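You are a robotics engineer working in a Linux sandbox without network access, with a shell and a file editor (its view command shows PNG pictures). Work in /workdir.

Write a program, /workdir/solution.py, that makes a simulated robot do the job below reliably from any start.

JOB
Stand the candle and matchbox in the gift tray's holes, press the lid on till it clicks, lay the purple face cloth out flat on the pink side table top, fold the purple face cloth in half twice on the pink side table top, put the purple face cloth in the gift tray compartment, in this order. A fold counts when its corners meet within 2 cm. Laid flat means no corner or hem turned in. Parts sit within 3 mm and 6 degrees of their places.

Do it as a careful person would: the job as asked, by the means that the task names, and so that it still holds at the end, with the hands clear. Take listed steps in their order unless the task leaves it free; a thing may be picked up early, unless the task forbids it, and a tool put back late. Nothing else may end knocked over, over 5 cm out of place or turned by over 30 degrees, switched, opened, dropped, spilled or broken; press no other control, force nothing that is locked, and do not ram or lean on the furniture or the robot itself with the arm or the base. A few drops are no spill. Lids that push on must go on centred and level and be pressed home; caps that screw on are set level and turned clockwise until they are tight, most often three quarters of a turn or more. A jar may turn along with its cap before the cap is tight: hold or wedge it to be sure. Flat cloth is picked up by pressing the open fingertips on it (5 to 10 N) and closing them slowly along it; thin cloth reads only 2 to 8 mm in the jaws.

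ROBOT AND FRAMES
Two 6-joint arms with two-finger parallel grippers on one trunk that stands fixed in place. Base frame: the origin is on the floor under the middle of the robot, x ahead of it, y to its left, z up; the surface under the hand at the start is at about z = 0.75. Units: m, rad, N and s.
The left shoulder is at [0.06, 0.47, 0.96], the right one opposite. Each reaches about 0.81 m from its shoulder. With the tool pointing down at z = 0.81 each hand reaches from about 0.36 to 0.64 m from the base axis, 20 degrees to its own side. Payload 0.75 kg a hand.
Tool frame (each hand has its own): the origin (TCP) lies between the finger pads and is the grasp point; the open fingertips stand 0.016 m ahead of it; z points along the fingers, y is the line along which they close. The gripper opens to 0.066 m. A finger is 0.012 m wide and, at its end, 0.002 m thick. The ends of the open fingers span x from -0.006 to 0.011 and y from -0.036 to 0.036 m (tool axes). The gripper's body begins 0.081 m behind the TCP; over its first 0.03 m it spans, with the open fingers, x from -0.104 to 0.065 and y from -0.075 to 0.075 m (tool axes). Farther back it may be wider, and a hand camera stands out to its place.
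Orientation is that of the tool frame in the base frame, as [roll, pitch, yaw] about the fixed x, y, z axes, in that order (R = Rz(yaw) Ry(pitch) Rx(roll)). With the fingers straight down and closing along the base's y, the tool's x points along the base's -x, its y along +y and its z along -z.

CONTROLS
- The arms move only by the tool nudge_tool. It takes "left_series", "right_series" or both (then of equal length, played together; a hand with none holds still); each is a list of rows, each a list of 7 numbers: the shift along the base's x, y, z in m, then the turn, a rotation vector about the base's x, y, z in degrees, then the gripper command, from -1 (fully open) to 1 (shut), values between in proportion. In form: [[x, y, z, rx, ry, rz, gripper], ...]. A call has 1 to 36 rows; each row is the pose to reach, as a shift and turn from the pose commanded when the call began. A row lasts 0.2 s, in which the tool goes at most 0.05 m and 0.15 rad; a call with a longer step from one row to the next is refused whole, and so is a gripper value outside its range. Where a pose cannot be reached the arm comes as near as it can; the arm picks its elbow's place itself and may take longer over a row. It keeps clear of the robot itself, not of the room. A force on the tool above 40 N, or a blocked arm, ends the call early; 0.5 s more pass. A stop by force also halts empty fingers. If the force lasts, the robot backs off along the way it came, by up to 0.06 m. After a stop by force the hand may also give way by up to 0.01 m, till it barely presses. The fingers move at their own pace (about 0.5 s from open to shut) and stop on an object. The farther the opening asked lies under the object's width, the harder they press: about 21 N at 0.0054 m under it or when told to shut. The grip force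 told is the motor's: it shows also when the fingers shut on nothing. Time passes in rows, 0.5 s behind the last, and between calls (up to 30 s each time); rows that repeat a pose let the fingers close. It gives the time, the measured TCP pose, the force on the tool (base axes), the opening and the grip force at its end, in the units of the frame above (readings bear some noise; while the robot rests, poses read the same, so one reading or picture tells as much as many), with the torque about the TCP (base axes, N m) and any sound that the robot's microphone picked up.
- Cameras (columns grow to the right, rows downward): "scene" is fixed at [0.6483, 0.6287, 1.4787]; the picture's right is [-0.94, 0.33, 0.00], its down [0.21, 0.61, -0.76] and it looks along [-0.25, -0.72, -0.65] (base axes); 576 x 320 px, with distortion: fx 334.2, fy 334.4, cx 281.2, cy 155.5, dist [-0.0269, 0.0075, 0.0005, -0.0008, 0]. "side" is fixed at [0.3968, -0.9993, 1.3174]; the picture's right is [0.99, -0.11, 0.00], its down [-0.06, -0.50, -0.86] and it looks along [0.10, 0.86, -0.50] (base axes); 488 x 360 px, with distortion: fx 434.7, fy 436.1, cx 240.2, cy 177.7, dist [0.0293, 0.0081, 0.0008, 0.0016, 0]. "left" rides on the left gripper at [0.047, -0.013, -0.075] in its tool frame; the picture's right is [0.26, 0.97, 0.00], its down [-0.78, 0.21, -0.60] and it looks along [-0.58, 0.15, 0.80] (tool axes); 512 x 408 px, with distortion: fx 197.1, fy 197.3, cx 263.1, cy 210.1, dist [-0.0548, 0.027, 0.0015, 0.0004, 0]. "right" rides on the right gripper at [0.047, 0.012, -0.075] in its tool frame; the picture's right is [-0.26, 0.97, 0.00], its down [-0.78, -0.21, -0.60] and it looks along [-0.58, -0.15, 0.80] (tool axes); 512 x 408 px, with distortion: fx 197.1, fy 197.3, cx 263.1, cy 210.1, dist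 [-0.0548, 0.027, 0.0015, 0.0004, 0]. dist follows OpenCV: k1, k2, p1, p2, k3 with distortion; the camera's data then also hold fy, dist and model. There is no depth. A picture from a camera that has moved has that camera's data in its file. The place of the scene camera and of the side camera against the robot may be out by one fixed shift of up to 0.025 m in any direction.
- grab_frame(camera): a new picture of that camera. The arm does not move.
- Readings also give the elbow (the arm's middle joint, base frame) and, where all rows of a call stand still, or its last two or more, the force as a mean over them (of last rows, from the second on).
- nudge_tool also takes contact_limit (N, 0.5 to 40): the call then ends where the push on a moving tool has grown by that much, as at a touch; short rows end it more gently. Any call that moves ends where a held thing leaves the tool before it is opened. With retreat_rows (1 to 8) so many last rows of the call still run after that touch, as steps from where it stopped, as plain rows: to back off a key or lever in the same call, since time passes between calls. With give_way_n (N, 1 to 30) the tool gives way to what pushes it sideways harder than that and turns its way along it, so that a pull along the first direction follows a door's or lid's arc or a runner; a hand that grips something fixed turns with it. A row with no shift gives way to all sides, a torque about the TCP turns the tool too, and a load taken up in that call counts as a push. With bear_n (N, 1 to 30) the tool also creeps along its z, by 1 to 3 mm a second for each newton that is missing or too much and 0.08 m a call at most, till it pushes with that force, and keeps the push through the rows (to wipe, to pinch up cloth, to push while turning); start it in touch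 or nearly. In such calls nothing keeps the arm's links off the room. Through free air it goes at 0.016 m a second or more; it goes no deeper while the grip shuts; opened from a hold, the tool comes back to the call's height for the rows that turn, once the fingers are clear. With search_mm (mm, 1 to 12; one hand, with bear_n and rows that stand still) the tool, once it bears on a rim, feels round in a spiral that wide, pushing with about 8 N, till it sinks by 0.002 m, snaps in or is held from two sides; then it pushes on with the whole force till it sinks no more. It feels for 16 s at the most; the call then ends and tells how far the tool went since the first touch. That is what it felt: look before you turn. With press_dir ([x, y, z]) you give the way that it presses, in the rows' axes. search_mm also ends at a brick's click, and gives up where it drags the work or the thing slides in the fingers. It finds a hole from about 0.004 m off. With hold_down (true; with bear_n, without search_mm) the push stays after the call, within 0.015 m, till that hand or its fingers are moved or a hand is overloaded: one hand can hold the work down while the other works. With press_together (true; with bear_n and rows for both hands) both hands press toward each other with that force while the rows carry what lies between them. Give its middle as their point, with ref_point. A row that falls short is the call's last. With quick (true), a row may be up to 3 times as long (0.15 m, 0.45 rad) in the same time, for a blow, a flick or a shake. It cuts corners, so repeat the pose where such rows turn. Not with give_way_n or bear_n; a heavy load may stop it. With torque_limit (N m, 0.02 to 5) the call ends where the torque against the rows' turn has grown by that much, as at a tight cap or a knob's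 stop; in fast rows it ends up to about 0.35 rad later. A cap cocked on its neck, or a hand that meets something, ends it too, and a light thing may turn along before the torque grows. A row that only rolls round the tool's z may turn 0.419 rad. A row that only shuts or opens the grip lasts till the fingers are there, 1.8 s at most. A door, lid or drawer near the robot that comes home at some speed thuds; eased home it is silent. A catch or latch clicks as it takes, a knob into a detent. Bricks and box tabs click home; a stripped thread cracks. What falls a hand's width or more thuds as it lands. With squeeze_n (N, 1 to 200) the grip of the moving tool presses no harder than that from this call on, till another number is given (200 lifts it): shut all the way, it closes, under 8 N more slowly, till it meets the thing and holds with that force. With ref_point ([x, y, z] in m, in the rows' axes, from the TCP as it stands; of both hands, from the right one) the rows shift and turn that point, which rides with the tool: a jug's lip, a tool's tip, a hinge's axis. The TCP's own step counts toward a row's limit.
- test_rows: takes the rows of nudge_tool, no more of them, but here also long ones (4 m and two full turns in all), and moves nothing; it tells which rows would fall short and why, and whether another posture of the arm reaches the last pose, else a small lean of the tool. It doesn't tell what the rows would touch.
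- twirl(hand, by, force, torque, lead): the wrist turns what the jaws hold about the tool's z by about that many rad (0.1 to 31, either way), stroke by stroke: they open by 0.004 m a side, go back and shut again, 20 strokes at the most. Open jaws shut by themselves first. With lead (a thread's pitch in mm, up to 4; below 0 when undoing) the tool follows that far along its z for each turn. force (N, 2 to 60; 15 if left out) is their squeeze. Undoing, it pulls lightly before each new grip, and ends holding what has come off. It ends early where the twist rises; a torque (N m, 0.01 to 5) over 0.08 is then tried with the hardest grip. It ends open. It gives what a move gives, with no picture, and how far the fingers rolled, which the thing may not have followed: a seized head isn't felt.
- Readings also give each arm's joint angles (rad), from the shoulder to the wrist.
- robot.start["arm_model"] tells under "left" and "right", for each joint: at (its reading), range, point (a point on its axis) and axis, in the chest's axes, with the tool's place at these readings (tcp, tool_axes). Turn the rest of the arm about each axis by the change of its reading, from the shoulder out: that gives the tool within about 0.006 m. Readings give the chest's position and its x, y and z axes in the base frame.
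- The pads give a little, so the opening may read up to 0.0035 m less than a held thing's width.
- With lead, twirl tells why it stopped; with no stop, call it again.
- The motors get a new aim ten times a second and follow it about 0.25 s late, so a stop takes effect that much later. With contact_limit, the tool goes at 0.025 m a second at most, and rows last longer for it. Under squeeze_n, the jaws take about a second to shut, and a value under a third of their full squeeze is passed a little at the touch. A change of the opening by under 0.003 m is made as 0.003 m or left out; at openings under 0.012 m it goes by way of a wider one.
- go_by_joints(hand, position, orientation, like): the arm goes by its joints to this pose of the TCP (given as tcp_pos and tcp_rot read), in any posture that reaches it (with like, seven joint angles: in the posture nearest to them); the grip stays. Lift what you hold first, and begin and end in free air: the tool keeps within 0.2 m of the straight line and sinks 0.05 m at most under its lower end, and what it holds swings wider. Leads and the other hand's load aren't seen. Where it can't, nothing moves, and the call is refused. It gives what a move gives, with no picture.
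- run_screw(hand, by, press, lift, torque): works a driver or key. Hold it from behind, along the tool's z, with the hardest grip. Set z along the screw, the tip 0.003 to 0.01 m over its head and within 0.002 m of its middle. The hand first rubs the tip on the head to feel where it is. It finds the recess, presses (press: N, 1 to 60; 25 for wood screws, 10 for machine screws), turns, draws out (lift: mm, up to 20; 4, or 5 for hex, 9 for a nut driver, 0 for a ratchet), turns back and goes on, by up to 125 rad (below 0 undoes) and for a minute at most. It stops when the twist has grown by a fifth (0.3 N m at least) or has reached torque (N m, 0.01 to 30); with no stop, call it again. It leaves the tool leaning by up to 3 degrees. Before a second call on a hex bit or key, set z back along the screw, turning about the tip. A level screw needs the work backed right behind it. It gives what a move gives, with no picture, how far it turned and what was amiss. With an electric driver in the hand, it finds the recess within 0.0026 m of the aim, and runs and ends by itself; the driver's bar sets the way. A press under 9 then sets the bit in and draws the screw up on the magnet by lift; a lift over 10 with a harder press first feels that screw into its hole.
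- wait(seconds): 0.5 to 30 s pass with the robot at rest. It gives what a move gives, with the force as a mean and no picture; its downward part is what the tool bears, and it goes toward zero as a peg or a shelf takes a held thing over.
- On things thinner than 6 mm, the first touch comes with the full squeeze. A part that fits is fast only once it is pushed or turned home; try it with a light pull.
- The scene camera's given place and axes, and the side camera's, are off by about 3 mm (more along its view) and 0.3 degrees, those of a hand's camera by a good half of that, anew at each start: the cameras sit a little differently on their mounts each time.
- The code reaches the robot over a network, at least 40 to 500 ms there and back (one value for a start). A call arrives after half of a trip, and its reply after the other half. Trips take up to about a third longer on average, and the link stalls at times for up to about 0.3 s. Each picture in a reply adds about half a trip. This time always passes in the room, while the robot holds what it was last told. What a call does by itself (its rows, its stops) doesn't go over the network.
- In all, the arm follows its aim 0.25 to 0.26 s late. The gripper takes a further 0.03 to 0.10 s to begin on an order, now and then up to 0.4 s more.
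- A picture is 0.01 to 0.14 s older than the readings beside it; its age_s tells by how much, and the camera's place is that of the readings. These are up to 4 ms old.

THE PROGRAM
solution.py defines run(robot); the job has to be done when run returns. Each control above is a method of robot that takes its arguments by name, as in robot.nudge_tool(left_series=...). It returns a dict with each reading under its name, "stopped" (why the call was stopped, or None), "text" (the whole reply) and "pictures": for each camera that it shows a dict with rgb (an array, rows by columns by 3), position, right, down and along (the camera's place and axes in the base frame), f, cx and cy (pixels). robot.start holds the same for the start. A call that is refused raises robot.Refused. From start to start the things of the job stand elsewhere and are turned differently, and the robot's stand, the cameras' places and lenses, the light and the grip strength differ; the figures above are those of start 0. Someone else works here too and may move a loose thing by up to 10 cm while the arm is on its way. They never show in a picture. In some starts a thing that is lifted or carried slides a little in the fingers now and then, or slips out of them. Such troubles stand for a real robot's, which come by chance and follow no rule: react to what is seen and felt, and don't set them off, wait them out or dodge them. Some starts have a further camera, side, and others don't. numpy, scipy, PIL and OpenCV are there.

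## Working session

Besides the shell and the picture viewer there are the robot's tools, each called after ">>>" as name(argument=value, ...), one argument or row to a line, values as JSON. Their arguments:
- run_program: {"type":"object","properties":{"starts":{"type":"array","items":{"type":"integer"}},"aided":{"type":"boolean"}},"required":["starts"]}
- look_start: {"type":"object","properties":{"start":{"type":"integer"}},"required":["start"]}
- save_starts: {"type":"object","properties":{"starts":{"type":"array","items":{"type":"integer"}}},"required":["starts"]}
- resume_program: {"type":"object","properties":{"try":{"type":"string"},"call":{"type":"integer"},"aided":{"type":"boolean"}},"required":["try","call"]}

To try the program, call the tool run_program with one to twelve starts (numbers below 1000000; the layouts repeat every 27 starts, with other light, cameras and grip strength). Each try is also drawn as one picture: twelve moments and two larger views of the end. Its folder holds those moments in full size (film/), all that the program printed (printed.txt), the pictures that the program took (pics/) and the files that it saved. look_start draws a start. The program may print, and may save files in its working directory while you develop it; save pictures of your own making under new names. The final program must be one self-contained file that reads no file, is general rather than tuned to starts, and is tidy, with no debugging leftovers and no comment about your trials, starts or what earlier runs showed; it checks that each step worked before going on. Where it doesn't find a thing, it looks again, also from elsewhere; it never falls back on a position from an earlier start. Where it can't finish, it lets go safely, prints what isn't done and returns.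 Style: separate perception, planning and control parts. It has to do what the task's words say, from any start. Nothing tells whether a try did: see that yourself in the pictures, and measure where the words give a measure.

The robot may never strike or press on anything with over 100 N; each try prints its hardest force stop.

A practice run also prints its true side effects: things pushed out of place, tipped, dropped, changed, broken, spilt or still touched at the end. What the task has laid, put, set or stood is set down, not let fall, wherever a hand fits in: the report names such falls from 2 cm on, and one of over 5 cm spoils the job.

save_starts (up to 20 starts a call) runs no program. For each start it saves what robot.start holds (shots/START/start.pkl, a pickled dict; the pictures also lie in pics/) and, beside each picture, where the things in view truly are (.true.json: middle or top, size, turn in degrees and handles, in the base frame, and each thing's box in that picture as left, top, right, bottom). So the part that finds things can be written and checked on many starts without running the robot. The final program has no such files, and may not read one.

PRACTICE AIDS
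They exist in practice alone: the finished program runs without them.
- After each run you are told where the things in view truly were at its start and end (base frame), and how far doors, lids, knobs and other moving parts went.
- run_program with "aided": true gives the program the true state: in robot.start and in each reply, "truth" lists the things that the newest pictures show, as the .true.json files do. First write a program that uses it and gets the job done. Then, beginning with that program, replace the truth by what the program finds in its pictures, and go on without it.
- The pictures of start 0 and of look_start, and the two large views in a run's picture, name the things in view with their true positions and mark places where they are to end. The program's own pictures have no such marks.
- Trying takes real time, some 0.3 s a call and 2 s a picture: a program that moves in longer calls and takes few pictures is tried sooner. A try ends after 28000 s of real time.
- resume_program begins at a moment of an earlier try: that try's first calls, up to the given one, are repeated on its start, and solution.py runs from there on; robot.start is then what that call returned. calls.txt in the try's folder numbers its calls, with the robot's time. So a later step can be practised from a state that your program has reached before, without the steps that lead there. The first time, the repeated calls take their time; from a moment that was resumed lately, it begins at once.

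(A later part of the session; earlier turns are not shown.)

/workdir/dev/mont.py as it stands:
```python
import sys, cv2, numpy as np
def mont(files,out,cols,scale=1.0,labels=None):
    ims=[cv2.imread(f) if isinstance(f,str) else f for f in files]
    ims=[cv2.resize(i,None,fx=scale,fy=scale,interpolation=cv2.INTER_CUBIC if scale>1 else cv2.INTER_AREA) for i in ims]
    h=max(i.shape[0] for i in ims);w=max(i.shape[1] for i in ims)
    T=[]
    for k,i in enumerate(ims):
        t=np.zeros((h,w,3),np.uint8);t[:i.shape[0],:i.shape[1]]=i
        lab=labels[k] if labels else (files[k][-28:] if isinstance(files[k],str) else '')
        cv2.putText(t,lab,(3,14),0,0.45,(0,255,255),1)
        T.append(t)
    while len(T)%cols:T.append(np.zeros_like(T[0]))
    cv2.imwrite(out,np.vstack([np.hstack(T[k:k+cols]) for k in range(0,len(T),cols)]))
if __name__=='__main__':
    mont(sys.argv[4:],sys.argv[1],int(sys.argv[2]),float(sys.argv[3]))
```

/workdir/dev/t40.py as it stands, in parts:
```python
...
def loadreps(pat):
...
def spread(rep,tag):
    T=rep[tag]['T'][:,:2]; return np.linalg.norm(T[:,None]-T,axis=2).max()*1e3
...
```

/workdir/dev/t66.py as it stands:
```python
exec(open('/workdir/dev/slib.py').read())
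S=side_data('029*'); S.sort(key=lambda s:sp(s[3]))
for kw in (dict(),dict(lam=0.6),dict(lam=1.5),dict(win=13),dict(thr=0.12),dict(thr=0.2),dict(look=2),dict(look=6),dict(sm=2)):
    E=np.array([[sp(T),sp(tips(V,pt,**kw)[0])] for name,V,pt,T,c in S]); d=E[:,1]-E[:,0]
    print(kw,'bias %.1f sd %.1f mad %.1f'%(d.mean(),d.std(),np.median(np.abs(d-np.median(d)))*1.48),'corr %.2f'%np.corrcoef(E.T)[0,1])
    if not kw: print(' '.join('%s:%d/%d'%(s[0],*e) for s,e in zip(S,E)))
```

```bash
cd /workdir; cat dev/src/24_cloth.py dev/src/42_part_plan.py
```

```text
def cloth_points(view, world):
    """Points all over the cloth, as far as a view shows it, at the height of a heap."""
    for blob in blobs(shrunk(view.purple & view.table & ~view.hidden, 1), 250):
        points = view.ground(np.argwhere(blob)[:, ::-1], 0.01)
        cells = np.unique(np.round(points[~world.is_cluttered(points), :2] / 0.008), axis=0)
        if len(cells) > 60:
            return at_height(0.008 * cells, 0.025)
    return np.zeros((0, 3))


@dataclass
class Corner:
    """A corner of the cloth's outline, with the straight runs that leave it."""

    point: np.ndarray
    runs: np.ndarray
    doubt: float

    @property
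    def inward(self):
        return unit(unit(self.runs).sum(axis=0))


def layer_heights(layers):
    """The heights between which the edges of a stack of cloth lie."""
    return np.unique([CLOTH_THICKNESS, 0.006 * layers - 0.002])


class Outline:
    """The cloth as seen from above, put together from views."""

    CELL = 0.001

    def __init__(self, views, near, heights=(CLOTH_THICKNESS,), reach=0.33):
        self.origin = np.asarray(near)[:2] - reach
        span = np.arange(0, 2 * reach, self.CELL)
        grid = self.origin + np.stack(np.meshgrid(span, span), axis=-1)
        cover, self.light = np.full((2,) + grid.shape[:2], 2.0)
        for view, height in product(views, heights):
            uv = view.project(at_height(grid, height))
            seen = sample(view.hidden | shrunk(view.dark & ~view.purple & view.table, 2), uv, outside=1) == 0
            cover = np.where(seen, np.minimum(cover, sample(view.purple, uv)), cover)
            self.light = np.where(seen, sample(view.colour[2], uv), self.light)
        found = blobs(grown(shrunk((cover > 0.5) & (cover < 2), 1), 1), 400)
        self.area, self.corners, self.whole = 0.0, [], False
        self.points, self.cut = np.zeros((0, 2)), np.zeros(0, bool)
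        if not found:
            return
        contour = max(cv2.findContours(np.uint8(found[0]), cv2.RETR_EXTERNAL, cv2.CHAIN_APPROX_NONE)[0], key=len)
        self.area = cv2.contourArea(contour) * self.CELL ** 2
        ring = np.r_[contour[:, 0], contour[:1, 0]].astype(float)
        way = np.r_[0, np.cumsum(np.linalg.norm(np.diff(ring, axis=0), axis=1))]
        ring = np.transpose([np.interp(np.arange(0, way[-1]), way, values) for values in ring.T])
        self.cut = sample(grown(cover == 2, 4), ring, outside=1) > 0
        self.whole = self.cut.mean() < 0.02
        self.points = self.origin + self.CELL * gaussian_filter1d(ring, 1.0, axis=0, mode="wrap")
        self.middle = self.origin + self.CELL * np.argwhere(found[0]).mean(axis=0)[::-1]
        self.corners = sorted(self._find_corners(), key=lambda corner: corner.doubt)

    def corner_near(self, point, within):
        near = [corner for corner in self.corners if np.linalg.norm(corner.point - point) < within]
        return min(near, key=lambda corner: np.linalg.norm(corner.point - point), default=None)

    def edge_points(self, spacing=30):
        """Evenly spaced points of the outline, as blunt corners."""
        for index in range(0, len(self.points), spacing):
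            along = self.points[(index + 15) % len(self.points)] - self.points[index - 15]
            inward = -left_of(along)
            if not self.cut[index] and np.linalg.norm(along) > 0.025:
                yield Corner(self.points[index], 0.01 * (inward + np.outer([1, -1], unit(along))), None)

    def edge_shift(self, ends, way):
        """How far along a way the outline's edge now lies from the line between two points."""
        along = (self.points - ends[0]) @ (ends[1] - ends[0]) / np.sum((ends[1] - ends[0]) ** 2)
        across = (self.points - ends[0] - np.outer(along, ends[1] - ends[0])) @ way
        close = (np.abs(along - 0.5) < 0.42) & (np.abs(across) < 0.03) & ~self.cut
        return np.median(across[close]) if close.sum() > 20 else 0.0

    def box(self):
        """Corners of the rectangle that the outline's straight parts lie on, counter-clockwise."""
        corners = cv2.boxPoints(cv2.minAreaRect(np.float32(self.points))).astype(float)
        corners = corners[np.argsort(np.arctan2(*(corners - corners.mean(axis=0)).T[::-1]))]
        for _ in range(2):
            lines = []
            for a, b in zip(corners, np.roll(corners, -1, axis=0)):
                along, across = (self.points - a) @ (b - a) / np.sum((b - a) ** 2), (self.points - a) @ left_of(b - a)
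                close = (np.abs(along - 0.5) < 0.42) & (across < 0.03)
                slope, offset = np.polyfit(along[close], across[close], 1) if close.sum() > 20 else (0, 0)
                lines.append((a + offset * left_of(b - a), b - a + slope * left_of(b - a)))
            corners = np.array([crossing(*lines[k - 1], *lines[k]) for k in range(4)])
        return corners

    def misfit(self, corners):
        """The greatest distance between the outline and a polygon, either way."""
        polygon = np.concatenate([np.linspace(a, b, 100) for a, b in zip(corners, np.roll(corners, -1, axis=0))])
        distances = np.linalg.norm(polygon[:, None] - self.points[::2], axis=2)
        return max(distances.min(axis=0).max(), distances.min(axis=1).max())

    def _find_corners(self):
        ahead, behind = (unit(np.roll(self.points, step, axis=0) - self.points) for step in (-16, 16))
        convex = ahead[:, 0] * behind[:, 1] < ahead[:, 1] * behind[:, 0]
        sharpness = np.where(convex, np.sum(ahead * behind, axis=1), -1)
        peaks = (sharpness > -0.65) & (sharpness == maximum_filter1d(sharpness, 25, mode="wrap"))
        for index in np.flatnonzero(peaks):
            points, cut = np.roll(self.points, -index, axis=0), np.roll(self.cut, -index)
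            if not cut[np.arange(-15, 15)].any():
                yield self._corner(points, cut)

    def _corner(self, points, cut):
        """The corner at the first point of an outline, and how much it differs from a cloth's own."""
        lines, bends = [], []
        for side in (points, points[::-1]):
            middle = side[6:34].mean(axis=0)
            _, spread, axes = np.linalg.svd(side[6:34] - middle)
            lines.append((middle, axes[0] * np.sign(axes[0] @ (middle - points[0]))))
            bends.append(spread[1] / np.sqrt(28))
        (first, along), (second, other) = lines
        point = crossing(first, along, second, other)
        blunt = np.linalg.norm(points - point, axis=1).min()
        point = point if blunt < 0.006 else points[0]
        runs = []
        for side, (middle, direction) in zip((points, points[::-1]), lines):
            offsets = side[6:300] - point
            astray = np.abs(offsets @ left_of(direction)) > 0.003 + 0.12 * (offsets @ direction)
            runs.append(direction * max(0.01, offsets[np.argmax(np.r_[astray[1:], True])] @ direction))
        inside = point + np.mgrid[0.006:0.04:0.002, 0.006:0.04:0.002].reshape(2, -1).T @ [along, other]
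        shading = np.std(sample(self.light, (inside - self.origin) / self.CELL))
        skew = abs(np.arcsin(along @ other))
        doubt = skew / 0.2 + blunt / 0.003 + sum(bends) / 0.001 + shading / 0.08
        return Corner(point, np.array(runs), doubt)
@dataclass
class Fit:
    """Where a part goes in the tray: past a rim and down to a seat. The fingers take it depth below its top."""

    showing: Solid
    place: np.ndarray
    rim: float
    seat: float
    depth: float


CANDLE_TOP = TRAY_FLOOR + CANDLE.size[2]
FITS = {CANDLE: Fit(CANDLE.sunk(TRAY_HEIGHT - TRAY_FLOOR), ROUND_HOLE, TRAY_HEIGHT, TRAY_FLOOR, 0.023),
        MATCHBOX: Fit(MATCHBOX.sunk(TRAY_HEIGHT - TRAY_FLOOR), SLOT, TRAY_HEIGHT, TRAY_FLOOR, 0.012),
        LID: Fit(LID, ROUND_HOLE, CANDLE_TOP, CANDLE_TOP - 0.012, 0.010)}


class PartWork:
    """Finds the candle, the matchbox and the lid, and fits them with the right hand."""

    SIDE = "right"

    def __init__(self, hands):
        self.hands, self.world = hands, hands.world
        self.poses, self.seated, self.cloth = {}, set(), np.zeros((0, 3))
        self.held = None

    # ---- Looking

    def look_round(self, spot):
        """Look at a spot, and note the loose things there. Returns the parts that were seen."""
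        view, seen = self.hands.look_at(self.SIDE, spot, 0.37), {}
        for solid in set(FITS) - self.seated:
            seen[solid] = Sighting(view, solid, self.world).search()
        seen = {solid: pose for solid, pose in seen.items() if pose is not None}
        self.poses.update(seen)
        self.cloth = max(self.cloth, cloth_points(view, self.world), key=len)
        return seen

    def take_stock(self):
        self.hands.travel({"left": self.hands.rest("left")})
        for spot in lookouts(self.world)[:2]:
            self.look_round(spot)

    def find(self, solid):
        last = [at_height(self.poses[solid][:3, 3])] if solid in self.poses else []
        for spot in last + lookouts(self.world):
            if solid in self.look_round(spot):
                return self.poses[solid]
        raise Unfinished(f"the {solid.name} was not found standing on the table")

    def sight(self, solid, pose):
        """A close look at a part that is thought to be at a pose."""
        view = self.hands.look(self.SIDE, lambda view: grown(solid.silhouette(view, pose), 4))
        view.hidden &= ~shrunk(solid.silhouette(view, pose), 4) | view.dark
        return Sighting(view, solid, self.world)

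    def check_hold(self, solid):
        """Measure anew how the part sits in the jaws. Tells whether it is still there."""
        if self.hands.holds(self.SIDE):
            sighting = self.sight(solid, self.world.tool(self.SIDE) @ self.held)
            tool = self.world.tool(self.SIDE)
            self.held = invert(tool) @ sighting.in_jaws(tool @ self.held, tool)
        return self.hands.holds(self.SIDE)

    def obstacles(self, but):
        """Points on the tops of the things on the table, all but one part."""
        corners = rectangle(TRAY_HALF)
        wall = np.concatenate([np.linspace(a, b, 50) for a, b in zip(corners, np.roll(corners, 1, axis=0))])
        parts = [carry(pose, solid.corners) for solid, pose in self.poses.items() if solid is not but]
        return np.concatenate([carry(self.world.tray, np.c_[wall, np.full(len(wall), TRAY_HEIGHT)]), self.cloth] + parts)

    # ---- Picking up

    def plan_grasp(self, solid, pose):
        """The hand's pose and the gap of its jaws that take a part with the least lean and the most room."""
        azimuth, depth = self.world.linkage[self.SIDE].azimuth(pose[:3, 3]), FITS[solid].depth
        if solid.is_round:
            options = [(azimuth + roll, FULL_OPENING, 0.0) for roll in np.radians(np.arange(-90, 91, 15))]
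        else:
            along = bearing(pose[:, 0])
            options = [(azimuth + wrap(along - azimuth, np.pi), solid.size[1] + 0.016, 0.0),
                       (azimuth + wrap(along + np.pi / 2 - azimuth, np.pi), FULL_OPENING, 0.6)]
        pad, obstacles, grasps = pose[:3, 3] + UP * (solid.size[2] - depth) / 2, self.obstacles(solid), []
        for yaw, gap, cost in options:
            for lean in np.arange(0, 0.95, 0.03):
                rotation = leaning(upright(yaw), lean, yaw)
                hand = tip_pose(pad + rotation[:, 2] * depth / 2, rotation)
                if self.hands.reaches(self.SIDE, hand) and self.hands.reaches(self.SIDE, shifted(hand, UP * 0.03)):
                    points = hand_points(hand, gap)
                    crowding = max(0, 0.014 - room_over(points, obstacles)) / 0.007
                    cost += lean + 0.1 * abs(yaw - azimuth) + crowding ** 2 + 3 * self.world.is_cluttered(points).any()
                    grasps.append((cost, hand, gap))
                    break
        if not grasps:
            raise Unfinished(f"the {solid.name} is out of reach")
        return min(grasps, key=lambda grasp: grasp[0])[1:]

    def back_off(self, distance=0.07):
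        tool = self.world.tool(self.SIDE)
        self.hands.follow({self.SIDE: [shifted(tool, -distance * tool[:3, 2])]}, 0.015)

    def pick_up(self, solid):
        """Take a part, looking on the way whether it is still where it was. Tells whether it is held."""
        hands, side, pose = self.hands, self.SIDE, self.find(solid)
        grasp, hands.gap[side] = self.plan_grasp(solid, pose)
        clear = FITS[solid].depth + 0.012
        for back, reach in ((0.09, 0.025), (clear, 0.012), (0.0, 0.005)):
            goal = shifted(grasp, -back * grasp[:3, 2])
            if back > clear:
                hands.travel({side: goal})
            else:
                hands.settle({side: shifted(grasp, -clear * grasp[:3, 2])}, 0.002)
                hands.settle({side: goal}, 0.003, 1)
            seen = self.sight(solid, pose).track(pose, reach)
            if seen is None:
                self.back_off()
                return False
            grasp, pose = (seen @ invert(pose)) @ grasp, seen
            self.poses[solid] = pose
        hands.settle({side: grasp}, 0.003, 2)
        width = solid.size[1] if hands.gap[side] < solid.size[0] else solid.size[0]
        hands.grip([side], 0, 3)
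        if abs(self.world.opening[side] + 0.001 - width) > 0.004:
            self.release(width)
            return False
        seen = self.sight(solid, pose).track(pose, 0.005)
        self.held = invert(self.world.tool(side)) @ (pose if seen is None else seen)
        return True

    def release(self, width):
        self.hands.grip([self.SIDE], min(FULL_OPENING, width + 0.016), 3)
        self.back_off()

    # ---- Putting in

    def aligned(self, solid):
        """The rotation in which the held part goes in, with the least roll of the hand."""
        tool = self.world.tool(self.SIDE)
        yaw = self.world.linkage[self.SIDE].azimuth(self.world.in_tray(FITS[solid].place))
        yaw = bearing((tool @ self.held)[:, 0]) + yaw - yaw_of(tool)
        return turn(UP * (yaw if solid.is_round else yaw + wrap(bearing(self.world.tray[:, 1]) - yaw, np.pi)))

    def carry_over(self, solid, goal):
        """Bring the held part to a pose, no higher than the things on its way need."""
        pose, obstacles = self.world.tool(self.SIDE) @ self.held, self.obstacles(solid)
        way = np.linspace(pose[:2, 3], goal[:2, 3], 40)
        passed = np.linalg.norm(obstacles[:, None, :2] - way, axis=2).min(axis=1) < 0.055
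        rise = obstacles[passed, 2].max(initial=TABLE_Z + TRAY_HEIGHT) + 0.012 - solid.lowest(pose)
        height = self.world.tip(self.SIDE)[2] - TABLE_Z + rise
        return self.hands.travel({self.SIDE: goal @ invert(self.held)}, height, 0.02)

    def foot(self, solid):
        return solid.lowest(self.world.tool(self.SIDE) @ self.held) - TABLE_Z

    def put_in(self, solid):
        """Line the held part up over its place and lower it; if it does not go home, lift it and aim anew."""
        hands, side, fit = self.hands, self.SIDE, FITS[solid]

        def goal(height, offset=np.zeros(2)):
            return solid.resting(self.world.in_tray(fit.place + offset), self.aligned(solid), height)

        def hand_at(height, offset):
            return goal(height, offset) @ invert(self.held)

        for peck in range(12):
            offset = 0.0006 * peck ** 0.7 * heading(2.4 * peck)
            for _ in range(3):
                if hands.holds(side) and hands.miss(side, hand_at(fit.rim + 0.006, offset)) > 0.015:
                    self.carry_over(solid, goal(fit.rim + 0.014))
                    self.check_hold(solid)
            if hands.holds(side):
                hands.settle({side: hand_at(fit.rim + 0.006, offset)}, 0.001)
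            if not self.check_hold(solid):
                return self.release(FULL_OPENING)
            hands.settle({side: hand_at(fit.rim + 0.003, offset)}, 0.0008, 4)
            hands.follow({side: [hand_at(fit.rim - 0.008, offset)]}, 0.003)
            if self.foot(solid) < fit.rim - 0.003:
                hands.shift([side], UP * min(0, fit.seat - self.foot(solid)), 0.004)
                hands.press([side], 5)
                if self.is_home(solid):
                    return self.release(self.world.opening[side])
            hands.shift([side], UP * (fit.rim + 0.007 - self.foot(solid)), 0.006)
            self.check_hold(solid)
        self.set_aside(solid)

    def is_home(self, solid):
        """Whether the held part stands upright on its seat."""
        self.check_hold(FITS[solid].showing)
        upright = (self.world.tool(self.SIDE) @ self.held)[2, 2] > np.cos(0.12)
        return upright and self.foot(solid) < FITS[solid].seat + 0.005

    def set_aside(self, solid):
        """Stand the held part back where it came from."""
        self.carry_over(solid, shifted(self.poses[solid], UP * 0.004))
        self.hands.press([self.SIDE], 4)
        self.release(self.world.opening[self.SIDE])

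    def home(self, solid):
        fit = FITS[solid]
        return solid.resting(self.world.in_tray(fit.place), self.world.tray[:3, :3] @ turn(UP * np.pi / 2), fit.seat)

    def is_seated(self, solid):
        """Whether the part is seen in its place, from one of two points of view."""
        for distance, lean in ((0.22, 0.3), (0.17, 0.1)):
            view = self.hands.look_at(self.SIDE, self.home(solid)[:3, 3], distance, lean)
            pose = Sighting(view, FITS[solid].showing, self.world).track(self.home(solid), 0.004, 0.2)
            if pose is not None and np.linalg.norm(pose[:3, 3] - self.home(solid)[:3, 3]) < 0.0035:
                return True
        return False

    def fit(self, solid):
        """Put a part in its place, and see that it is there."""
        self.hands.heard = ""
        for _ in range(6):
            if self.pick_up(solid):
                self.put_in(solid)
                if self.is_seated(solid):
                    self.seated.add(solid)
                    self.poses[solid] = self.home(solid)
                    return
        raise Unfinished(f"the {solid.name} is not in its place")

    def press_lid(self):
        """Press the shut fingers on the middle of the lid, harder each time, until it clicks."""
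        hands, side = self.hands, self.SIDE
        hands.grip([side], 0)
        for force in (18, 25, 32, 36):
            if "snap" in hands.heard:
                return
            top = hands.posture(side, self.world.in_tray(ROUND_HOLE, CANDLE_TOP + 0.006))
            hands.settle({side: shifted(top, UP * 0.02)})
            self.sight(LID, self.poses[LID])
            hands.settle({side: hands.posture(side, self.world.in_tray(ROUND_HOLE, CANDLE_TOP + 0.006))})
            hands.press([side], force, 2.0)
            self.back_off(0.04)
        if "snap" not in hands.heard:
            raise Unfinished("the lid did not click")
```

```bash
cd /workdir; cat dev/t64.py; python3 dev/t64.py '029*' 2>&1 | tail -50
```

```text
import sys; sys.path.insert(0,'/workdir/dev')
from t40 import *
f=lambda v:'['+' '.join('%3d'%round(x) for x in v)+']'
reps=[r for p in sys.argv[1:] for r in loadreps(p) if 'pack lifted' in r]
print('across of c2,c3,c0,c1 relative to the spot (before) / tip (lifted, low, final: low tip); box across length')
for r in sorted(reps,key=lambda r:r['pack lifted']['widths'][0]):
    A=r['flat']['table'][:2,:2]; y=lambda tag:(r[tag]['T'][[2,3,0,1],:2]@A)[:,1]*1e3; tip=lambda tag:(r[tag]['tips'][0,:2]@A)[1]*1e3
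    p=r['flat']['p']; spot=(r['pack lifted']['spots'][0]@A)[1]*1e3; b=r['slide']['box']@A*1e3
    s='%d.%d d%d w%.1f L%d sp%d '%(r['flat']['start'],r['flat']['rep'],p['PACK_DEPTH']*1e3,r['pack lifted']['widths'][0]*1e3,b[2:,1].mean()-b[:2,1].mean(),spot-b[:2,1].mean())+f(y('slide')-spot)+' lifted'+f(y('pack lifted')-tip('pack lifted')-(y('slide')-spot))
    if 'pack low' in r: s+=' low'+f(y('pack low')-tip('pack low')-(y('slide')-spot))+' rel'+f(y('pack')-y('pack low'))
    d=y('pack')-y('slide'); print(s,'total',f(d-d[0]))
across of c2,c3,c0,c1 relative to the spot (before) / tip (lifted, low, final: low tip); box across length
71.2 d58 w10.1 L132 sp55 [ 79  74  71  69] lifted[ -2  -1  -1  -1] low[  9  -3  -6  -3] rel[  0  -1   0  -4] total [  0 -13 -15 -16]
68.0 d52 w10.4 L138 sp48 [ 83  87  91  76] lifted[ -1   0   0   1] total [  0  -9 -12 -15]
69.2 d58 w10.4 L132 sp55 [ 72  70  57  57] lifted[ 12  13  14  14] low[ 18  14  16  13] rel[ -1  -3  -2  -7] total [  0  -6  -3 -11]
78.1 d52 w10.6 L131 sp48 [ 79  79  64  71] lifted[  7   8   9   8] low[ 15   8   3   2] rel[  0  -1   0  -3] total [  0  -8 -12 -16]
67.2 d52 w10.7 L136 sp49 [ 79  75  79  61] lifted[ -1   1   1   1] low[ 19   7   7   9] rel[ -5  -6  -7  -9] total [  0 -13 -14 -14]
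73.1 d58 w10.9 L137 sp55 [ 86  86  89  86] lifted[  1   3   2   2] total [  0 -15 -16 -16]
77.2 d58 w10.9 L131 sp54 [ 81  83  75  75] lifted[ -2  -2  -2  -1] total [  0  -2  -5  -3]
75.1 d52 w11.4 L131 sp46 [ 85  82  76  70] lifted[ -8  -5  -6  -6] total [  0   1   3   0]
74.0 d52 w11.5 L138 sp50 [ 81  82  86  79] lifted[ -2  -2  -2  -2] low[  0  -3   0  -2] rel[  0   0  -1  -4] total [  0  -3  -1  -6]
67.0 d58 w11.6 L133 sp54 [ 72  71  68  63] lifted[  2   3   4   5] total [  0   4   5   6]
71.0 d58 w11.7 L136 sp56 [ 78  78  81  69] lifted[ -2  -2  -2   1] total [  0  -5  -5  -6]
72.1 d58 w11.7 L133 sp56 [ 79  71  57  60] lifted[ -3  -3  -3  -3] total [  0  -1   0 -11]
78.0 d58 w11.8 L135 sp55 [ 76  72  73  60] lifted[  3   4   4   6] total [  0   3   3   3]
70.1 d52 w12.0 L135 sp49 [ 88  87  84  69] lifted[-16 -15 -12 -15] low[ -7 -12  -6  -8] rel[ -2  -2  -5  -7] total [  0  -5  -2  -6]
76.1 d52 w12.2 L136 sp50 [ 89  95  91  82] lifted[  2   2   2   1] low[  1  -5   0  -4] rel[  0   0   0   0] total [  0  -6  -1  -5]
78.2 d52 w12.2 L137 sp49 [ 67  67  77  86] lifted[ -2  -2  -3  -1] low[ -6  -2   2  -2] rel[ -1  -2  -1  -5] total [  0   3   8   0]
69.0 d52 w12.4 L133 sp51 [ 78  77  72  62] lifted[  1   2   1   1] low[  5   5   2   1] rel[  0   0   1   0] total [  0   0  -2  -4]
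69.1 d58 w12.4 L137 sp56 [ 69  74  72  63] lifted[ -8  -8  -9  -8] low[  3  -4  -3  -3] rel[  0   1   1   0] total [  0  -6  -5  -6]
70.0 d58 w12.4 L137 sp55 [ 75  74  82  71] lifted[-12 -13 -12 -10] total [  0  -4  -3  -4]
73.2 d52 w12.6 L135 sp51 [ 93  94  93  80] lifted[  3   3   2   2] total [  0  -1  -1  -2]
74.1 d52 w12.6 L135 sp50 [ 86  81  84  71] lifted[ -2  -3  -2  -3] low[ -5  -5  -4  -5] rel[  0   0   0   1] total [  0   0   1   1]
76.2 d52 w12.6 L134 sp49 [ 94  94  92  80] lifted[  3   2   2   1] low[  3   2   2   1] rel[  0   0   0   0] total [  0  -1  -1  -2]
77.0 d52 w12.6 L135 sp49 [ 90  89  89  74] lifted[  0   0   0   1] low[ -5  -5  -2   0] rel[  0   0   0  -1] total [  0   0   3   4]
70.2 d52 w12.8 L138 sp49 [ 78  79  90  81] lifted[ -1  -1  -1   0] total [  0  -3  -3  -3]
72.2 d52 w12.8 L135 sp52 [ 81  84  79  63] lifted[  2   2   1   3] total [  0  -2  -2   0]
72.0 d58 w12.9 L136 sp56 [ 79  81  75  67] lifted[  7   6   7   8] low[  1   0   3   3] rel[  0   0   0  -1] total [  0  -1   2   1]
73.0 d58 w12.9 L134 sp57 [ 86  84  82  68] lifted[  3   3   2   4] total [  0   1   2   3]
68.1 d58 w13.1 L132 sp54 [ 81  77  78  70] lifted[  9   9   9  10] low[  1   5   7  10] rel[  0  -1   0  -4] total [  0   3   6   5]
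71.1 d52 w13.5 L137 sp49 [ 83  83  89  80] lifted[  3   2   2   2] low[  1   0   3   3] rel[  0   0   0  -1] total [  0  -1   2   1]
68.2 d52 w13.7 L137 sp46 [ 83  89  93  82] lifted[ -2  -2  -1  -1] low[ -2  -3  -2  -2] rel[  0   0   0  -1] total [  0  -1   0  -1]
67.1 d58 w15.0 L138 sp54 [ 69  69  76  63] lifted[  0   0  -1  -1] total [  0  -8  -8 -12]
76.0 d58 w16.6 L139 sp55 [ 71  69  79  68] lifted[ 14  13  13   9] low[ -1   1  13   5] rel[  0  -1  -5  -4] total [  0   1   9   2]
```

```bash
cd /workdir; cat dev/t63.py; python3 dev/t63.py '029*' 2>&1 | tail -50; cat dev/lib.py; cat dev/rr.sh
```

```text
import sys; sys.path.insert(0,'/workdir/dev')
from t40 import *
f=lambda v:'['+' '.join('%3d'%round(x) for x in v)+']'
reps=[r for p in sys.argv[1:] for r in loadreps(p)]
G={}
for r in sorted(reps,key=lambda r:r['flat']['p'].get('TILT',0)):
    fl=r['flat']; p=fl['p']; s='%d.%d n%3d t%2d'%(fl['start'],fl['rep'],fl['n'],p.get('TILT',0)*1e3)
    P=lambda tag:(lambda q:(q-q[2])[[0,1,3]].ravel())(r[tag]['T'][:,:2]@axes(r).T*1e3)
    if 'first' in r: A,B,_=abt(r,'first'); s+=' '+f(np.r_[A,B])+('' if r['first']['box'] is not None else 'NO'); G.setdefault('first',[]).append(np.r_[A,B])
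    if 'second' in r:
        s+=' |'+f(P('second'))+' %d'%spread(r,'second')+('' if r['second']['box'] is not None else 'NO')
        if spread(r,'second')<60: G.setdefault('second %s'%p.get('TILT'),[]).append(P('second'))
    for tag in ('side','slide'):
        if tag in r: s+=' %d'%spread(r,tag)+('' if r[tag]['box'] is not None else 'NO')
    if 'pack' in r:
        s+=' |%d %d w%2d '%(p['PACK_DEPTH']*1e3,p['PACK_PIN'],r['pack lifted']['widths'][0]*1e3 if 'pack lifted' in r else 0)+f(P('pack')-P('slide'))+' %d'%spread(r,'pack')+('' if r['pack']['box'] is not None else 'NO')
        for k in ('PACK_DEPTH','PACK_PIN'): G.setdefault('%s %s'%(k,p[k]),[]).append(P('pack')-P('slide'))
    print(s)
for k in sorted(G): print(k,len(G[k]),np.mean(G[k],0),np.std(G[k],0))
67.0 n 48 t-2 [  4  19  -6  -1] |[  2  -4  -2  -9  -1  -1] 9 9 9 |58 0 w11 [  0   5   1   6  -2   4] 6
67.2 n401 t-2 [ -3  10  -7  -3] |[ -1   0   3 -18  -3  -4] 18 18 18 |52 1 w10 [ -4 -14   1 -14  -3 -13] 32
68.1 n289 t-2 [  4  21  -4  -6] |[ -3  -3  -4 -12  -4  -5] 12 12 11 |58 1 w13 [ -1   6   0   5  -2   3] 9
69.0 n 74 t-2 [-11  12  -8   0] |[  0  -7   8 -17  -6   0] 21 21 20 |52 1 w12 [  0  -2   5  -4  -1   0] 27
69.2 n432 t-2 [  1  12  -6  -1] |[  9 -14   5 -13  -6  -1] 19 19 19 |58 1 w10 [  0  -3   7 -11  -4  -6] 28
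70.1 n274 t-2 [-13   6  -7  -1] |[ -9  -4   2 -20  -4  -2] 20 20 19 |52 1 w12 [  1  -2   6  -6   1  -5] 26
71.0 n119 t-2 [ -5  14   8  -1] |[ 11   0   6 -10  11  -2] 11 12 11 |58 0 w11 [  3  -5   8  -6   2  -5] 21
71.2 n664 t-2 [ -7  14  -9  -8] |[ -8  -8  -6 -10  -9  -5] 11 10 10 |58 1 w10 [ -3 -15  -1 -16  -6 -13] 26
72.1 n236 t-2 [  7  21   8  -6] |[ 13 -20   8 -17   8  -6] 23 23 24 |58 0 w11 [  1   0   5 -11   1  -1] 31
73.0 n 46 t-2 [ -3  12  -2  -3] |[  3  -5  -1 -18  -1  -2] 18 18 18 |58 0 w12 [  0   2   3   3   0   1] 15
73.2 n394 t-2 [ -5  11  -1   3] |[  1  -1   3 -15  -1   1] 16 15 15 |52 0 w12 [  2  -1   5  -2   3  -1] 18
74.1 n252 t-2 [ -5  13  -1  -4] |[ -6  -2   1 -15   0  -5] 15 16 15 |52 1 w12 [  2   1   3   1   2   0] 15
75.0 n 89 t-2 [ -8  15 -11   0] |[  1 -252   9 -267 -11   0] 268NO
75.2 n322 t-2 [  1  21  -5   5] |[ -3 -248  -4 -269  -5   5] 274NO
76.1 n230 t-2 [ -9  11  -7   7] |[ -2   2   6  -7  -7   7] 19 19 19 |52 1 w12 [  1  -1   4  -5   2  -6] 20
77.0 n 70 t-2 [ -6   8  -4  -1] |[  2  -1   7 -15  -1  -1] 16 16 17 |52 1 w12 [ -1   3  -1   4  -1   0] 15
77.2 n348 t-2 [  1   9  -2  -1] |[  6  -7   0  -7  -2   1] 11 11 11 |58 0 w10 [  1  -5   2  -3   0  -2] 14
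78.1 n185 t-2 [  6  24   5  -8] |[  7 -14  -3  -7   0  -1] 15 16 17 |52 1 w10 [ -1 -12   4 -16  -3  -8] 28
67.1 n198 t 5 [  2  11   5   0] |[  9   7   4  -5   5   0] 13 13 13 |58 0 w15 [  7  -7  11 -10   4  -7] 23
68.0 n150 t 5 [ -3  11  -7   5] |[ -7   8  -8  -6  -4   5] 14 14 15 |52 0 w10 [  1 -12   9 -15  -2  -9] 22
68.2 n428 t 5 [ -2   3  -5   6] |[ -2  10  -7  -1  -2   6] 12 11 12 |52 1 w13 [  0   0   3  -1   0  -1] 12
69.1 n230 t 5 [  0  15  -5   5] |[  6   3   1  -5  -5   5] 11 12 13 |58 1 w12 [  2  -5   5  -6   1  -6] 15
70.0 n 71 t 5 [ -4  10   0  -1] |[  5   7  -2  -3   4  -2] 12 12 12 |58 0 w12 [  6  -3  11  -3   2  -4] 12
70.2 n443 t 5 [ 11   5  -3   1] |[  4  12 -11   4  -4   1] 16 16 15 |52 0 w12 [  2  -3   8  -3   1  -3] 14
71.1 n320 t 5 [  3  15  -8   0] |[ -3   5  -5  -3  -2   0] 8 9 9 |52 1 w13 [ -2   2   3   1  -1  -1] 11
72.0 n 72 t 5 [  1  15 -12  -2] |[  8  -2   3 -10  -6   2] 15 14 17 |58 1 w12 [ -1   2   1   1  -1  -1] 17
72.2 n498 t 5 [-10  10  -8   4] |[  1  -2   3 -18  -5   3] 22 23 22 |52 0 w12 [  0  -2   4   0   0  -2] 23
73.1 n251 t 5 [  0  20  -4  -2] |[  1   2   0  -1  -4   1] 5 5 5 |58 0 w10 [ -2 -16   1 -16  -1 -15] 17
74.0 n 48 t 5 [-10  17   0   0] |[  5   4   6  -3   1   0] 7 7 7 |52 1 w11 [ -2  -1   3  -6  -1  -3] 14
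74.2 n420 t 5 [ -4  12  -8   0] |[  5  15   6 -11  -1   2] 26 26NO
75.1 n181 t 5 [  2  12  -8  -3] |[  6 -10   4 -15  -5  -2] 15 16 16 |52 0 w11 [ -3   3   3   0  -2   1] 19
76.0 n 73 t 5 [  7  16  -4  -2] |[  7   6   8  -4  -3   0] 12 12 12 |58 1 w16 [-12   8  -4   2  -2   1] 21
76.2 n413 t 5 [  0  12   1   0] |[  5  -3  -1 -15   3   0] 15 15 14 |52 1 w12 [  2  -1   8  -2   1  -1] 18
77.1 n256 t 5 [  0  14  -8   2] |[-24 -255 -24 -269  -8   2] 272NO
78.0 n 48 t 5 [  0  11  -6  -4] |[ -1  -3  -1 -15  -4  -3] 14 15 16 |58 0 w11 [ -1   3   2   3   0   3] 13
78.2 n340 t 5 [ 28  25  -7   0] |[  9   9 -21  18  -2  -1] 30 28 26 |52 1 w12 [  0   8   6  -1  -1   3] 21
PACK_DEPTH 0.052 17 [-0.1 -2.   4.4 -4.  -0.2 -2.9] [1.8 5.6 2.5 5.7 1.7 4. ]
PACK_DEPTH 0.058 15 [ 0.1 -2.1  3.5 -4.1 -0.5 -3.2] [4.1 6.8 4.3 7.1 2.4 5.5]
PACK_PIN False 14 [ 1.2 -2.9  5.3 -4.   0.5 -2.9] [2.6 5.7 3.5 6.4 1.8 4.9]
PACK_PIN True 18 [-1.  -1.4  3.  -4.  -1.  -3.2] [3.  6.5 3.1 6.3 2.1 4.6]
first 36 [-0.9 13.5 -4.1 -0.6] [7.3 4.9 4.8 3.6]
second -0.002 16 [  1.6  -5.4   2.1 -13.   -1.6  -1.7] [6.2 5.9 4.4 4.2 4.9 3.1]
second 0.005 17 [ 3.3  4.1 -1.1 -5.5 -2.   1. ] [4.4 6.2 7.1 8.3 3.3 2.5]
import sys,glob,json,pickle,time
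for _f in sorted(glob.glob('/workdir/dev/src/*.py')): exec(compile(open(_f).read(),_f,'exec'))
np.set_printoptions(precision=2,suppress=True,linewidth=200)
sys.path.insert(0,'/workdir/dev')
from mont import mont
def load(run):
    log=pickle.load(open(glob.glob(f'/workdir/runs/{run}*/log.pkl')[0] if '/' not in run else run,'rb'))
    for n,k,r in log:
        for p in r['pictures'].values(): p['rgb']=cv2.imdecode(p['rgb'],1)
    return log
class Replay:
    """Feeds a run's logged replies to a program."""
    class Refused(Exception): pass
    class End(Exception): pass
    def __init__(s,log,hook=None):
        s.log=log; s.n=0; s.start=log[0][2]; s.truth={}; s._t(s.start)
    def _t(s,r):
        for t in r.get('truth',[]) or []: s.truth[t['name']]=t
    def __getattr__(s,name):
        def call(**kw):
            s.n+=1
            if s.n>=len(s.log) or s.log[s.n][0]!=name: raise Replay.End(f'{s.n} {name}')
            s._t(s.log[s.n][2]); return s.log[s.n][2]
        return call
def bgr(v,scale=1):
    return cv2.resize(np.ascontiguousarray(v.rgb[...,::-1]),None,fx=scale,fy=scale,interpolation=cv2.INTER_CUBIC)
def draw(im,uv,col,scale=1,closed=True,dots=False):
    P=np.round(((np.asarray(uv)+0.5)*scale-0.5)*16).astype(np.int32)
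    if dots:
        for p in P: cv2.circle(im,tuple(map(int,p)),16,col,-1,cv2.LINE_AA,4)
    else: cv2.polylines(im,[P],closed,col,1,cv2.LINE_AA,4)
def crop(im,c,r):
    c=np.round(c).astype(int); p=cv2.copyMakeBorder(im,r,r,r,r,cv2.BORDER_CONSTANT)
    c=np.clip(c,0,[im.shape[1]-1,im.shape[0]-1])
    return p[c[1]:c[1]+2*r,c[0]:c[0]+2*r].copy()
def plan_image(views,near,reach=0.25,cell=0.001,height=0.004):
    """Rectified picture, x up and y to the left; returns it and a function from plan to pixels."""
    span=np.arange(reach,-reach,-cell); X,Y=np.meshgrid(near[0]+span,near[1]+span,indexing='ij')
    grid=at_height(np.stack([X,Y],-1),height); im=np.zeros(X.shape+(3,),np.uint8)
    for v in views:
        uv=v.project(grid).astype(np.float32); seen=sample(v.hidden,uv,outside=1)==0
        im[seen]=cv2.remap(np.ascontiguousarray(v.rgb[...,::-1]),uv[...,0],uv[...,1],cv2.INTER_CUBIC)[seen]
    return im,lambda p:((np.array(near[:2])+reach-np.asarray(p)[...,:2])/cell)[...,::-1]
def show_outline(views,o,near,true=None,reach=0.22,cell=0.00125):
    im,f=plan_image(views,near,reach,cell)
    if o.area:
        for c in o.corners:
            col=(0,255,0) if c.doubt<3.5 else (0,255,255) if c.doubt<5.5 else (0,0,255)
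            draw(im,f(np.array([c.point+unit(c.runs[0])*0.02,c.point,c.point+unit(c.runs[1])*0.02])),col,closed=False)
            cv2.putText(im,'%.1f'%c.doubt,tuple(np.int32(f(c.point-c.inward*0.018))+[-10,4]),0,0.4,col,1)
    if true is not None:
        for k,p in enumerate(true): cv2.circle(im,tuple(np.int32(np.round(f(p)))),3,(255,255,255),1); cv2.putText(im,str(k),tuple(np.int32(f(p))+[4,-4]),0,0.35,(255,255,255),1)
    return im
def load_data(pattern):
    out=[]
    for f in sorted(glob.glob(f'/workdir/runs/{pattern}/data.pkl')):
        for i,(tag,vs,near,c) in enumerate(pickle.load(open(f,'rb'))):
            out.append((f.split('/')[-2].replace('_start','s')+f' {i} {tag}',vs,near,c))
    return out
def unpack(vs):
    out=[]
    for d in vs:
        P=d['pose']; v=View(dict(rgb=cv2.imdecode(d['rgb'],1),right=P[:3,0],down=P[:3,1],along=P[:3,2],position=P[:3,3],f=d['focal'][0],fy=d['focal'][1],cx=d['centre'][0],cy=d['centre'][1],dist=d['dist']))
        v.hidden=np.unpackbits(d['hidden'])[:v.hidden.size].reshape(v.hidden.shape)>0; out.append(v)
    return out
for d in runs/$1_start$2*; do echo "== ${d#runs/}: $(grep -hE "^R |STOP|Error" $d/trace.txt | sed -E 's/^  (#[0-9]+).*(STOP.{40}).*/\1 \2/; s/^R //; s/  / /g' | grep -v "STOP the held" | tr '\n' '|' | sed 's/|FLAT/\n  FLAT/g')"; done
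```

```bash
cd /workdir; python3 dev/t66.py; cat dev/t65.py; python3 dev/t65.py 1
```

```text
{} bias -2.9 sd 3.1 mad 2.4 corr 0.78
73.1:5/2 74.0:7/6 71.1:9/6 67.0:9/8 71.2:10/10 77.2:11/6 68.2:11/10 71.0:12/10 70.0:12/11 76.0:12/11 69.1:12/8 68.1:12/10 67.1:13/11 68.0:14/11 72.0:14/9 76.2:15/18 78.0:15/13 73.2:15/12 74.1:16/6 75.1:16/16 70.2:16/12 77.0:16/14 78.1:16/14 73.0:18/15 67.2:18/16 76.1:19/13 69.2:19/16 70.1:20/19 69.0:21/15 72.2:23/17 72.1:23/22 78.2:28/13
{'lam': 0.6} bias -2.9 sd 3.0 mad 2.3 corr 0.79
{'lam': 1.5} bias -3.4 sd 3.6 mad 2.6 corr 0.70
{'win': 13} bias -3.7 sd 3.4 mad 2.5 corr 0.74
{'thr': 0.12} bias -3.2 sd 2.8 mad 2.1 corr 0.82
{'thr': 0.2} bias -2.6 sd 3.1 mad 1.8 corr 0.78
{'look': 2} bias -3.1 sd 3.0 mad 2.2 corr 0.79
{'look': 6} bias -3.0 sd 3.0 mad 2.0 corr 0.79
{'sm': 2} bias -3.7 sd 3.3 mad 2.4 corr 0.75
exec(open('/workdir/dev/slib.py').read())
S=side_data('029*'); S.sort(key=lambda s:sp(s[3])); tiles=[]
for name,V,pt,T,c in S[int(sys.argv[1])::2]:
    ims=[]
    for v in V:
        uv,u,z,out=plane(v,pt); im=cv2.remap(np.ascontiguousarray(v.rgb[...,::-1]),uv[...,0],uv[...,1],cv2.INTER_CUBIC)
        m=sample(v.purple,uv)>0.5; cs=cv2.findContours(np.uint8(m),cv2.RETR_LIST,cv2.CHAIN_APPROX_NONE)[0]
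        for q in onplane(v,pt,T): cv2.circle(im,(int((u[0]-q[0])/0.0005),int((z[0]-q[1])/0.0005)),1,(0,255,255),-1)
        ims.append(im)
    im=np.hstack(ims); cv2.putText(im,'%s %d'%(name,sp(T)),(2,124),0,0.4,(255,255,255),1); tiles.append(im)
while len(tiles)%3: tiles.append(tiles[0]*0)
cv2.imwrite('/workdir/dev/m.png',np.vstack([np.hstack(tiles[i:i+3]) for i in range(0,len(tiles),3)]))
```

View /workdir/dev/m.png

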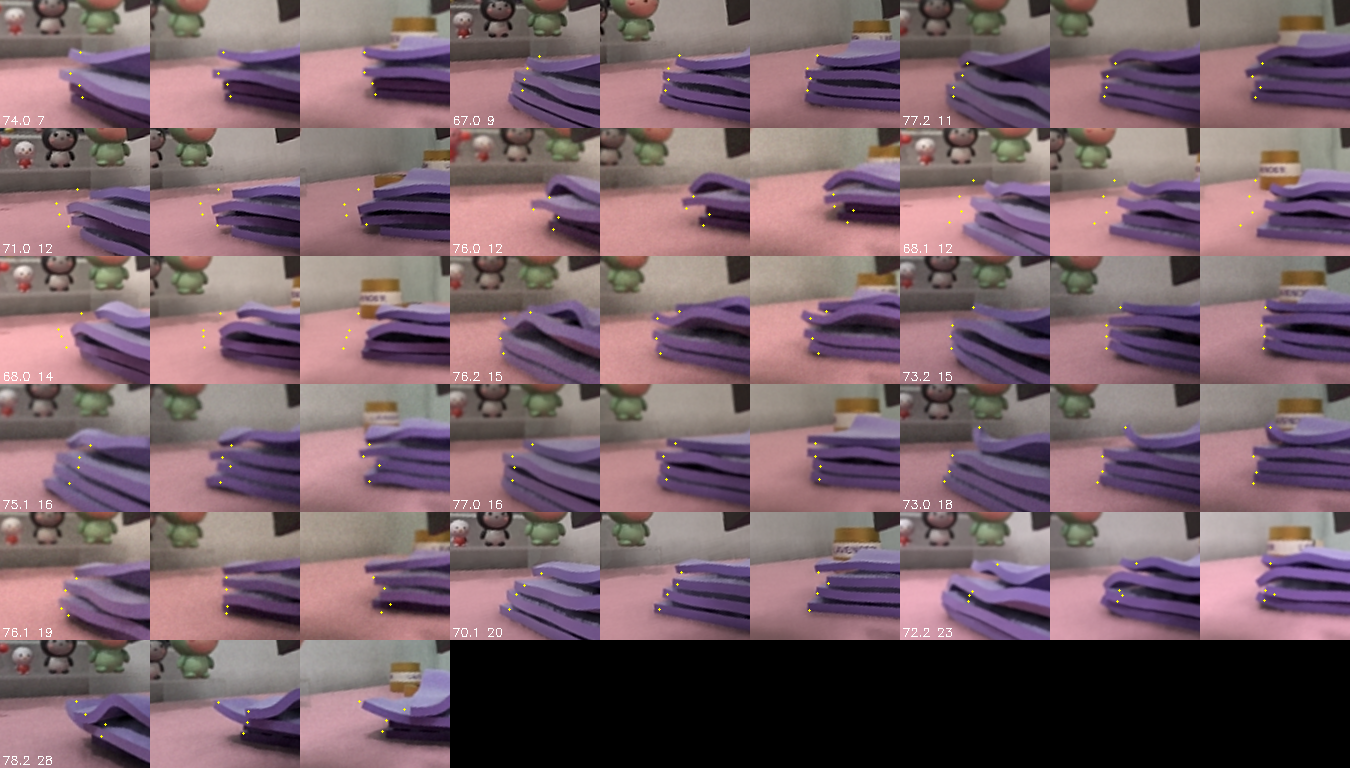

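```bash
cd /workdir; cat > dev/t67.py <<'EOF'
import sys; sys.path.insert(0,'/workdir/dev')
from t40 import *
f=lambda v:'['+' '.join('%3d'%round(x) for x in v)+']'
reps=[r for p in sys.argv[1:] for r in loadreps(p) if 'pack lifted' in r]
for r in sorted(reps,key=lambda r:r['pack lifted']['widths'][0]):
    A=r['flat']['table'][:2,:2]; y=lambda tag:(r[tag]['T'][[2,3,0,1],:2]@A)[:,1]*1e3
    L=lambda tag:np.linalg.norm(r[tag]['box']-np.roll(r[tag]['box'],-1,0),axis=1)*1e3
    d=y('pack')-y('slide')
    print('%d.%d w%.1f'%(r['flat']['start'],r['flat']['rep'],r['pack lifted']['widths'][0]*1e3),f(d-d[0]),f(L('side')),f(L('slide')),f(L('pack')-L('slide')),'%d -> %d'%(spread(r,'slide'),spread(r,'pack')), f(r['pack']['T'][[2,3,0,1],2]*1e3-750))
EOF
python3 dev/t67.py '029*'
```

```text
71.2 w10.1 [  0 -13 -15 -16] [147 134 130 132] [146 132 130 133] [  2  10  -2   1] 10 -> 26 [  8  15  18  21]
68.0 w10.4 [  0  -9 -12 -15] [139 142 128 136] [139 142 128 136] [ -4  -1   6  -8] 15 -> 22 [  8  16  21  25]
69.2 w10.4 [  0  -6  -3 -11] [144 136 139 131] [142 135 140 131] [  0   9  -3  -9] 19 -> 28 [  8  14  15  19]
78.1 w10.6 [  0  -8 -12 -16] [139 136 134 128] [138 136 135 128] [  1   4  -2   2] 17 -> 28 [  8  16  12  24]
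67.2 w10.7 [  0 -13 -14 -14] [139 144 139 131] [139 143 139 131] [  1  -1  -5  -1] 18 -> 32 [  8  14  19  33]
73.1 w10.9 [  0 -15 -16 -16] [139 137 137 138] [138 136 137 138] [  1  -2  -2  -8] 5 -> 17 [  8  13  18  30]
77.2 w10.9 [  0  -2  -5  -3] [139 133 134 132] [138 132 135 132] [  0  -5   0  -4] 11 -> 14 [  9  14  18  25]
75.1 w11.4 [  0   1   3   0] [141 132 140 133] [141 131 139 132] [ -2  -2   4  -1] 16 -> 19 [  8  15  18  22]
74.0 w11.5 [  0  -3  -1  -6] [141 143 141 135] [139 142 139 136] [ -2  -3   2  -2] 7 -> 14 [  8  13  19  30]
67.0 w11.6 [  0   4   5   6] [140 136 132 132] [139 136 132 132] [  0   0  -1  -4] 9 -> 6 [ 10  15  21  28]
71.0 w11.7 [  0  -5  -5  -6] [143 139 135 135] [140 138 136 135] [ -6  -5   6  -4] 11 -> 21 [  9  13  18  24]
72.1 w11.7 [  0  -1   0 -11] [144 138 138 130] [142 137 139 130] [ -4  -1   1  -1] 24 -> 31 [ 14  13  16  23]
78.0 w11.8 [  0   3   3   3] [140 139 134 134] [140 137 134 135] [ -1  -2  -1  -3] 16 -> 13 [ 10  15  21  32]
70.1 w12.0 [  0  -5  -2  -6] [142 139 138 133] [141 138 138 133] [ -3  -7   9  -1] 19 -> 26 [  8  15  20  22]
76.1 w12.2 [  0  -6  -1  -5] [142 139 142 133] [141 139 141 133] [ -6  -5   5  -2] 19 -> 20 [  8  14  20  23]
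78.2 w12.2 [  0   3   8   0] [136 137 143 139] [135 137 144 138] [ -4  -1  -3   0] 26 -> 21 [  8  13  22  24]
69.0 w12.4 [  0   0  -2  -4] [139 135 140 133] [139 134 140 132] [ -1  -2   3   1] 20 -> 27 [  8  17  21  29]
69.1 w12.4 [  0  -6  -5  -6] [142 140 136 137] [141 138 137 138] [ -5  -8   5  -6] 13 -> 15 [  8  14  21  24]
70.0 w12.4 [  0  -4  -3  -4] [144 142 132 135] [142 141 133 135] [ -7  -4   8  -1] 12 -> 12 [  9  13  18  26]
73.2 w12.6 [  0  -1  -1  -2] [141 140 139 133] [140 139 140 132] [ -4  -2   2   2] 15 -> 18 [ 10  16  21  28]
74.1 w12.6 [  0   0   1   1] [142 142 136 130] [140 142 136 129] [ -2  -5   2   0] 15 -> 15 [ 12  16  30  31]
76.2 w12.6 [  0  -1  -1  -2] [140 138 135 132] [139 137 136 133] [ -4  -2   5  -5] 14 -> 18 [ 10  16  26  27]
77.0 w12.6 [  0   0   3   4] [141 140 140 133] [139 138 141 134] [ -5  -4  -3  -5] 17 -> 15 [  9  15  21  26]
70.2 w12.8 [  0  -3  -3  -3] [140 141 137 137] [139 140 138 137] [ -5  -4  -2  -1] 15 -> 14 [  8  13  22  27]
72.2 w12.8 [  0  -2  -2   0] [140 139 139 133] [140 138 139 134] [ -3  -5   5   1] 22 -> 23 [ 11  15  16  29]
72.0 w12.9 [  0  -1   2   1] [140 138 140 136] [139 138 140 135] [ -5  -4   1  -6] 17 -> 17 [  8  15  14  23]
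73.0 w12.9 [  0   1   2   3] [142 137 135 133] [140 135 136 133] [ -1  -4  -2  -3] 18 -> 15 [  8  14  20  35]
68.1 w13.1 [  0   3   6   5] [141 134 132 132] [140 134 132 132] [ -1   1   0  -7] 11 -> 9 [  8  14  22  31]
71.1 w13.5 [  0  -1   2   1] [141 139 133 136] [141 139 131 137] [ -2  -2   2  -4] 9 -> 11 [  8  15  20  34]
68.2 w13.7 [  0  -1   0  -1] [138 142 130 134] [138 141 130 133] [ -5  -3   3  -7] 12 -> 12 [  8  16  22  30]
67.1 w15.0 [  0  -8  -8 -12] [142 144 137 133] [141 144 138 133] [ -6  -5   5   2] 13 -> 23 [  8  13  18  27]
76.0 w16.6 [  0   1   9   2] [146 143 140 135] [145 142 142 137] [ -2   4  -4  -2] 12 -> 21 [  8  14  18  13]
```

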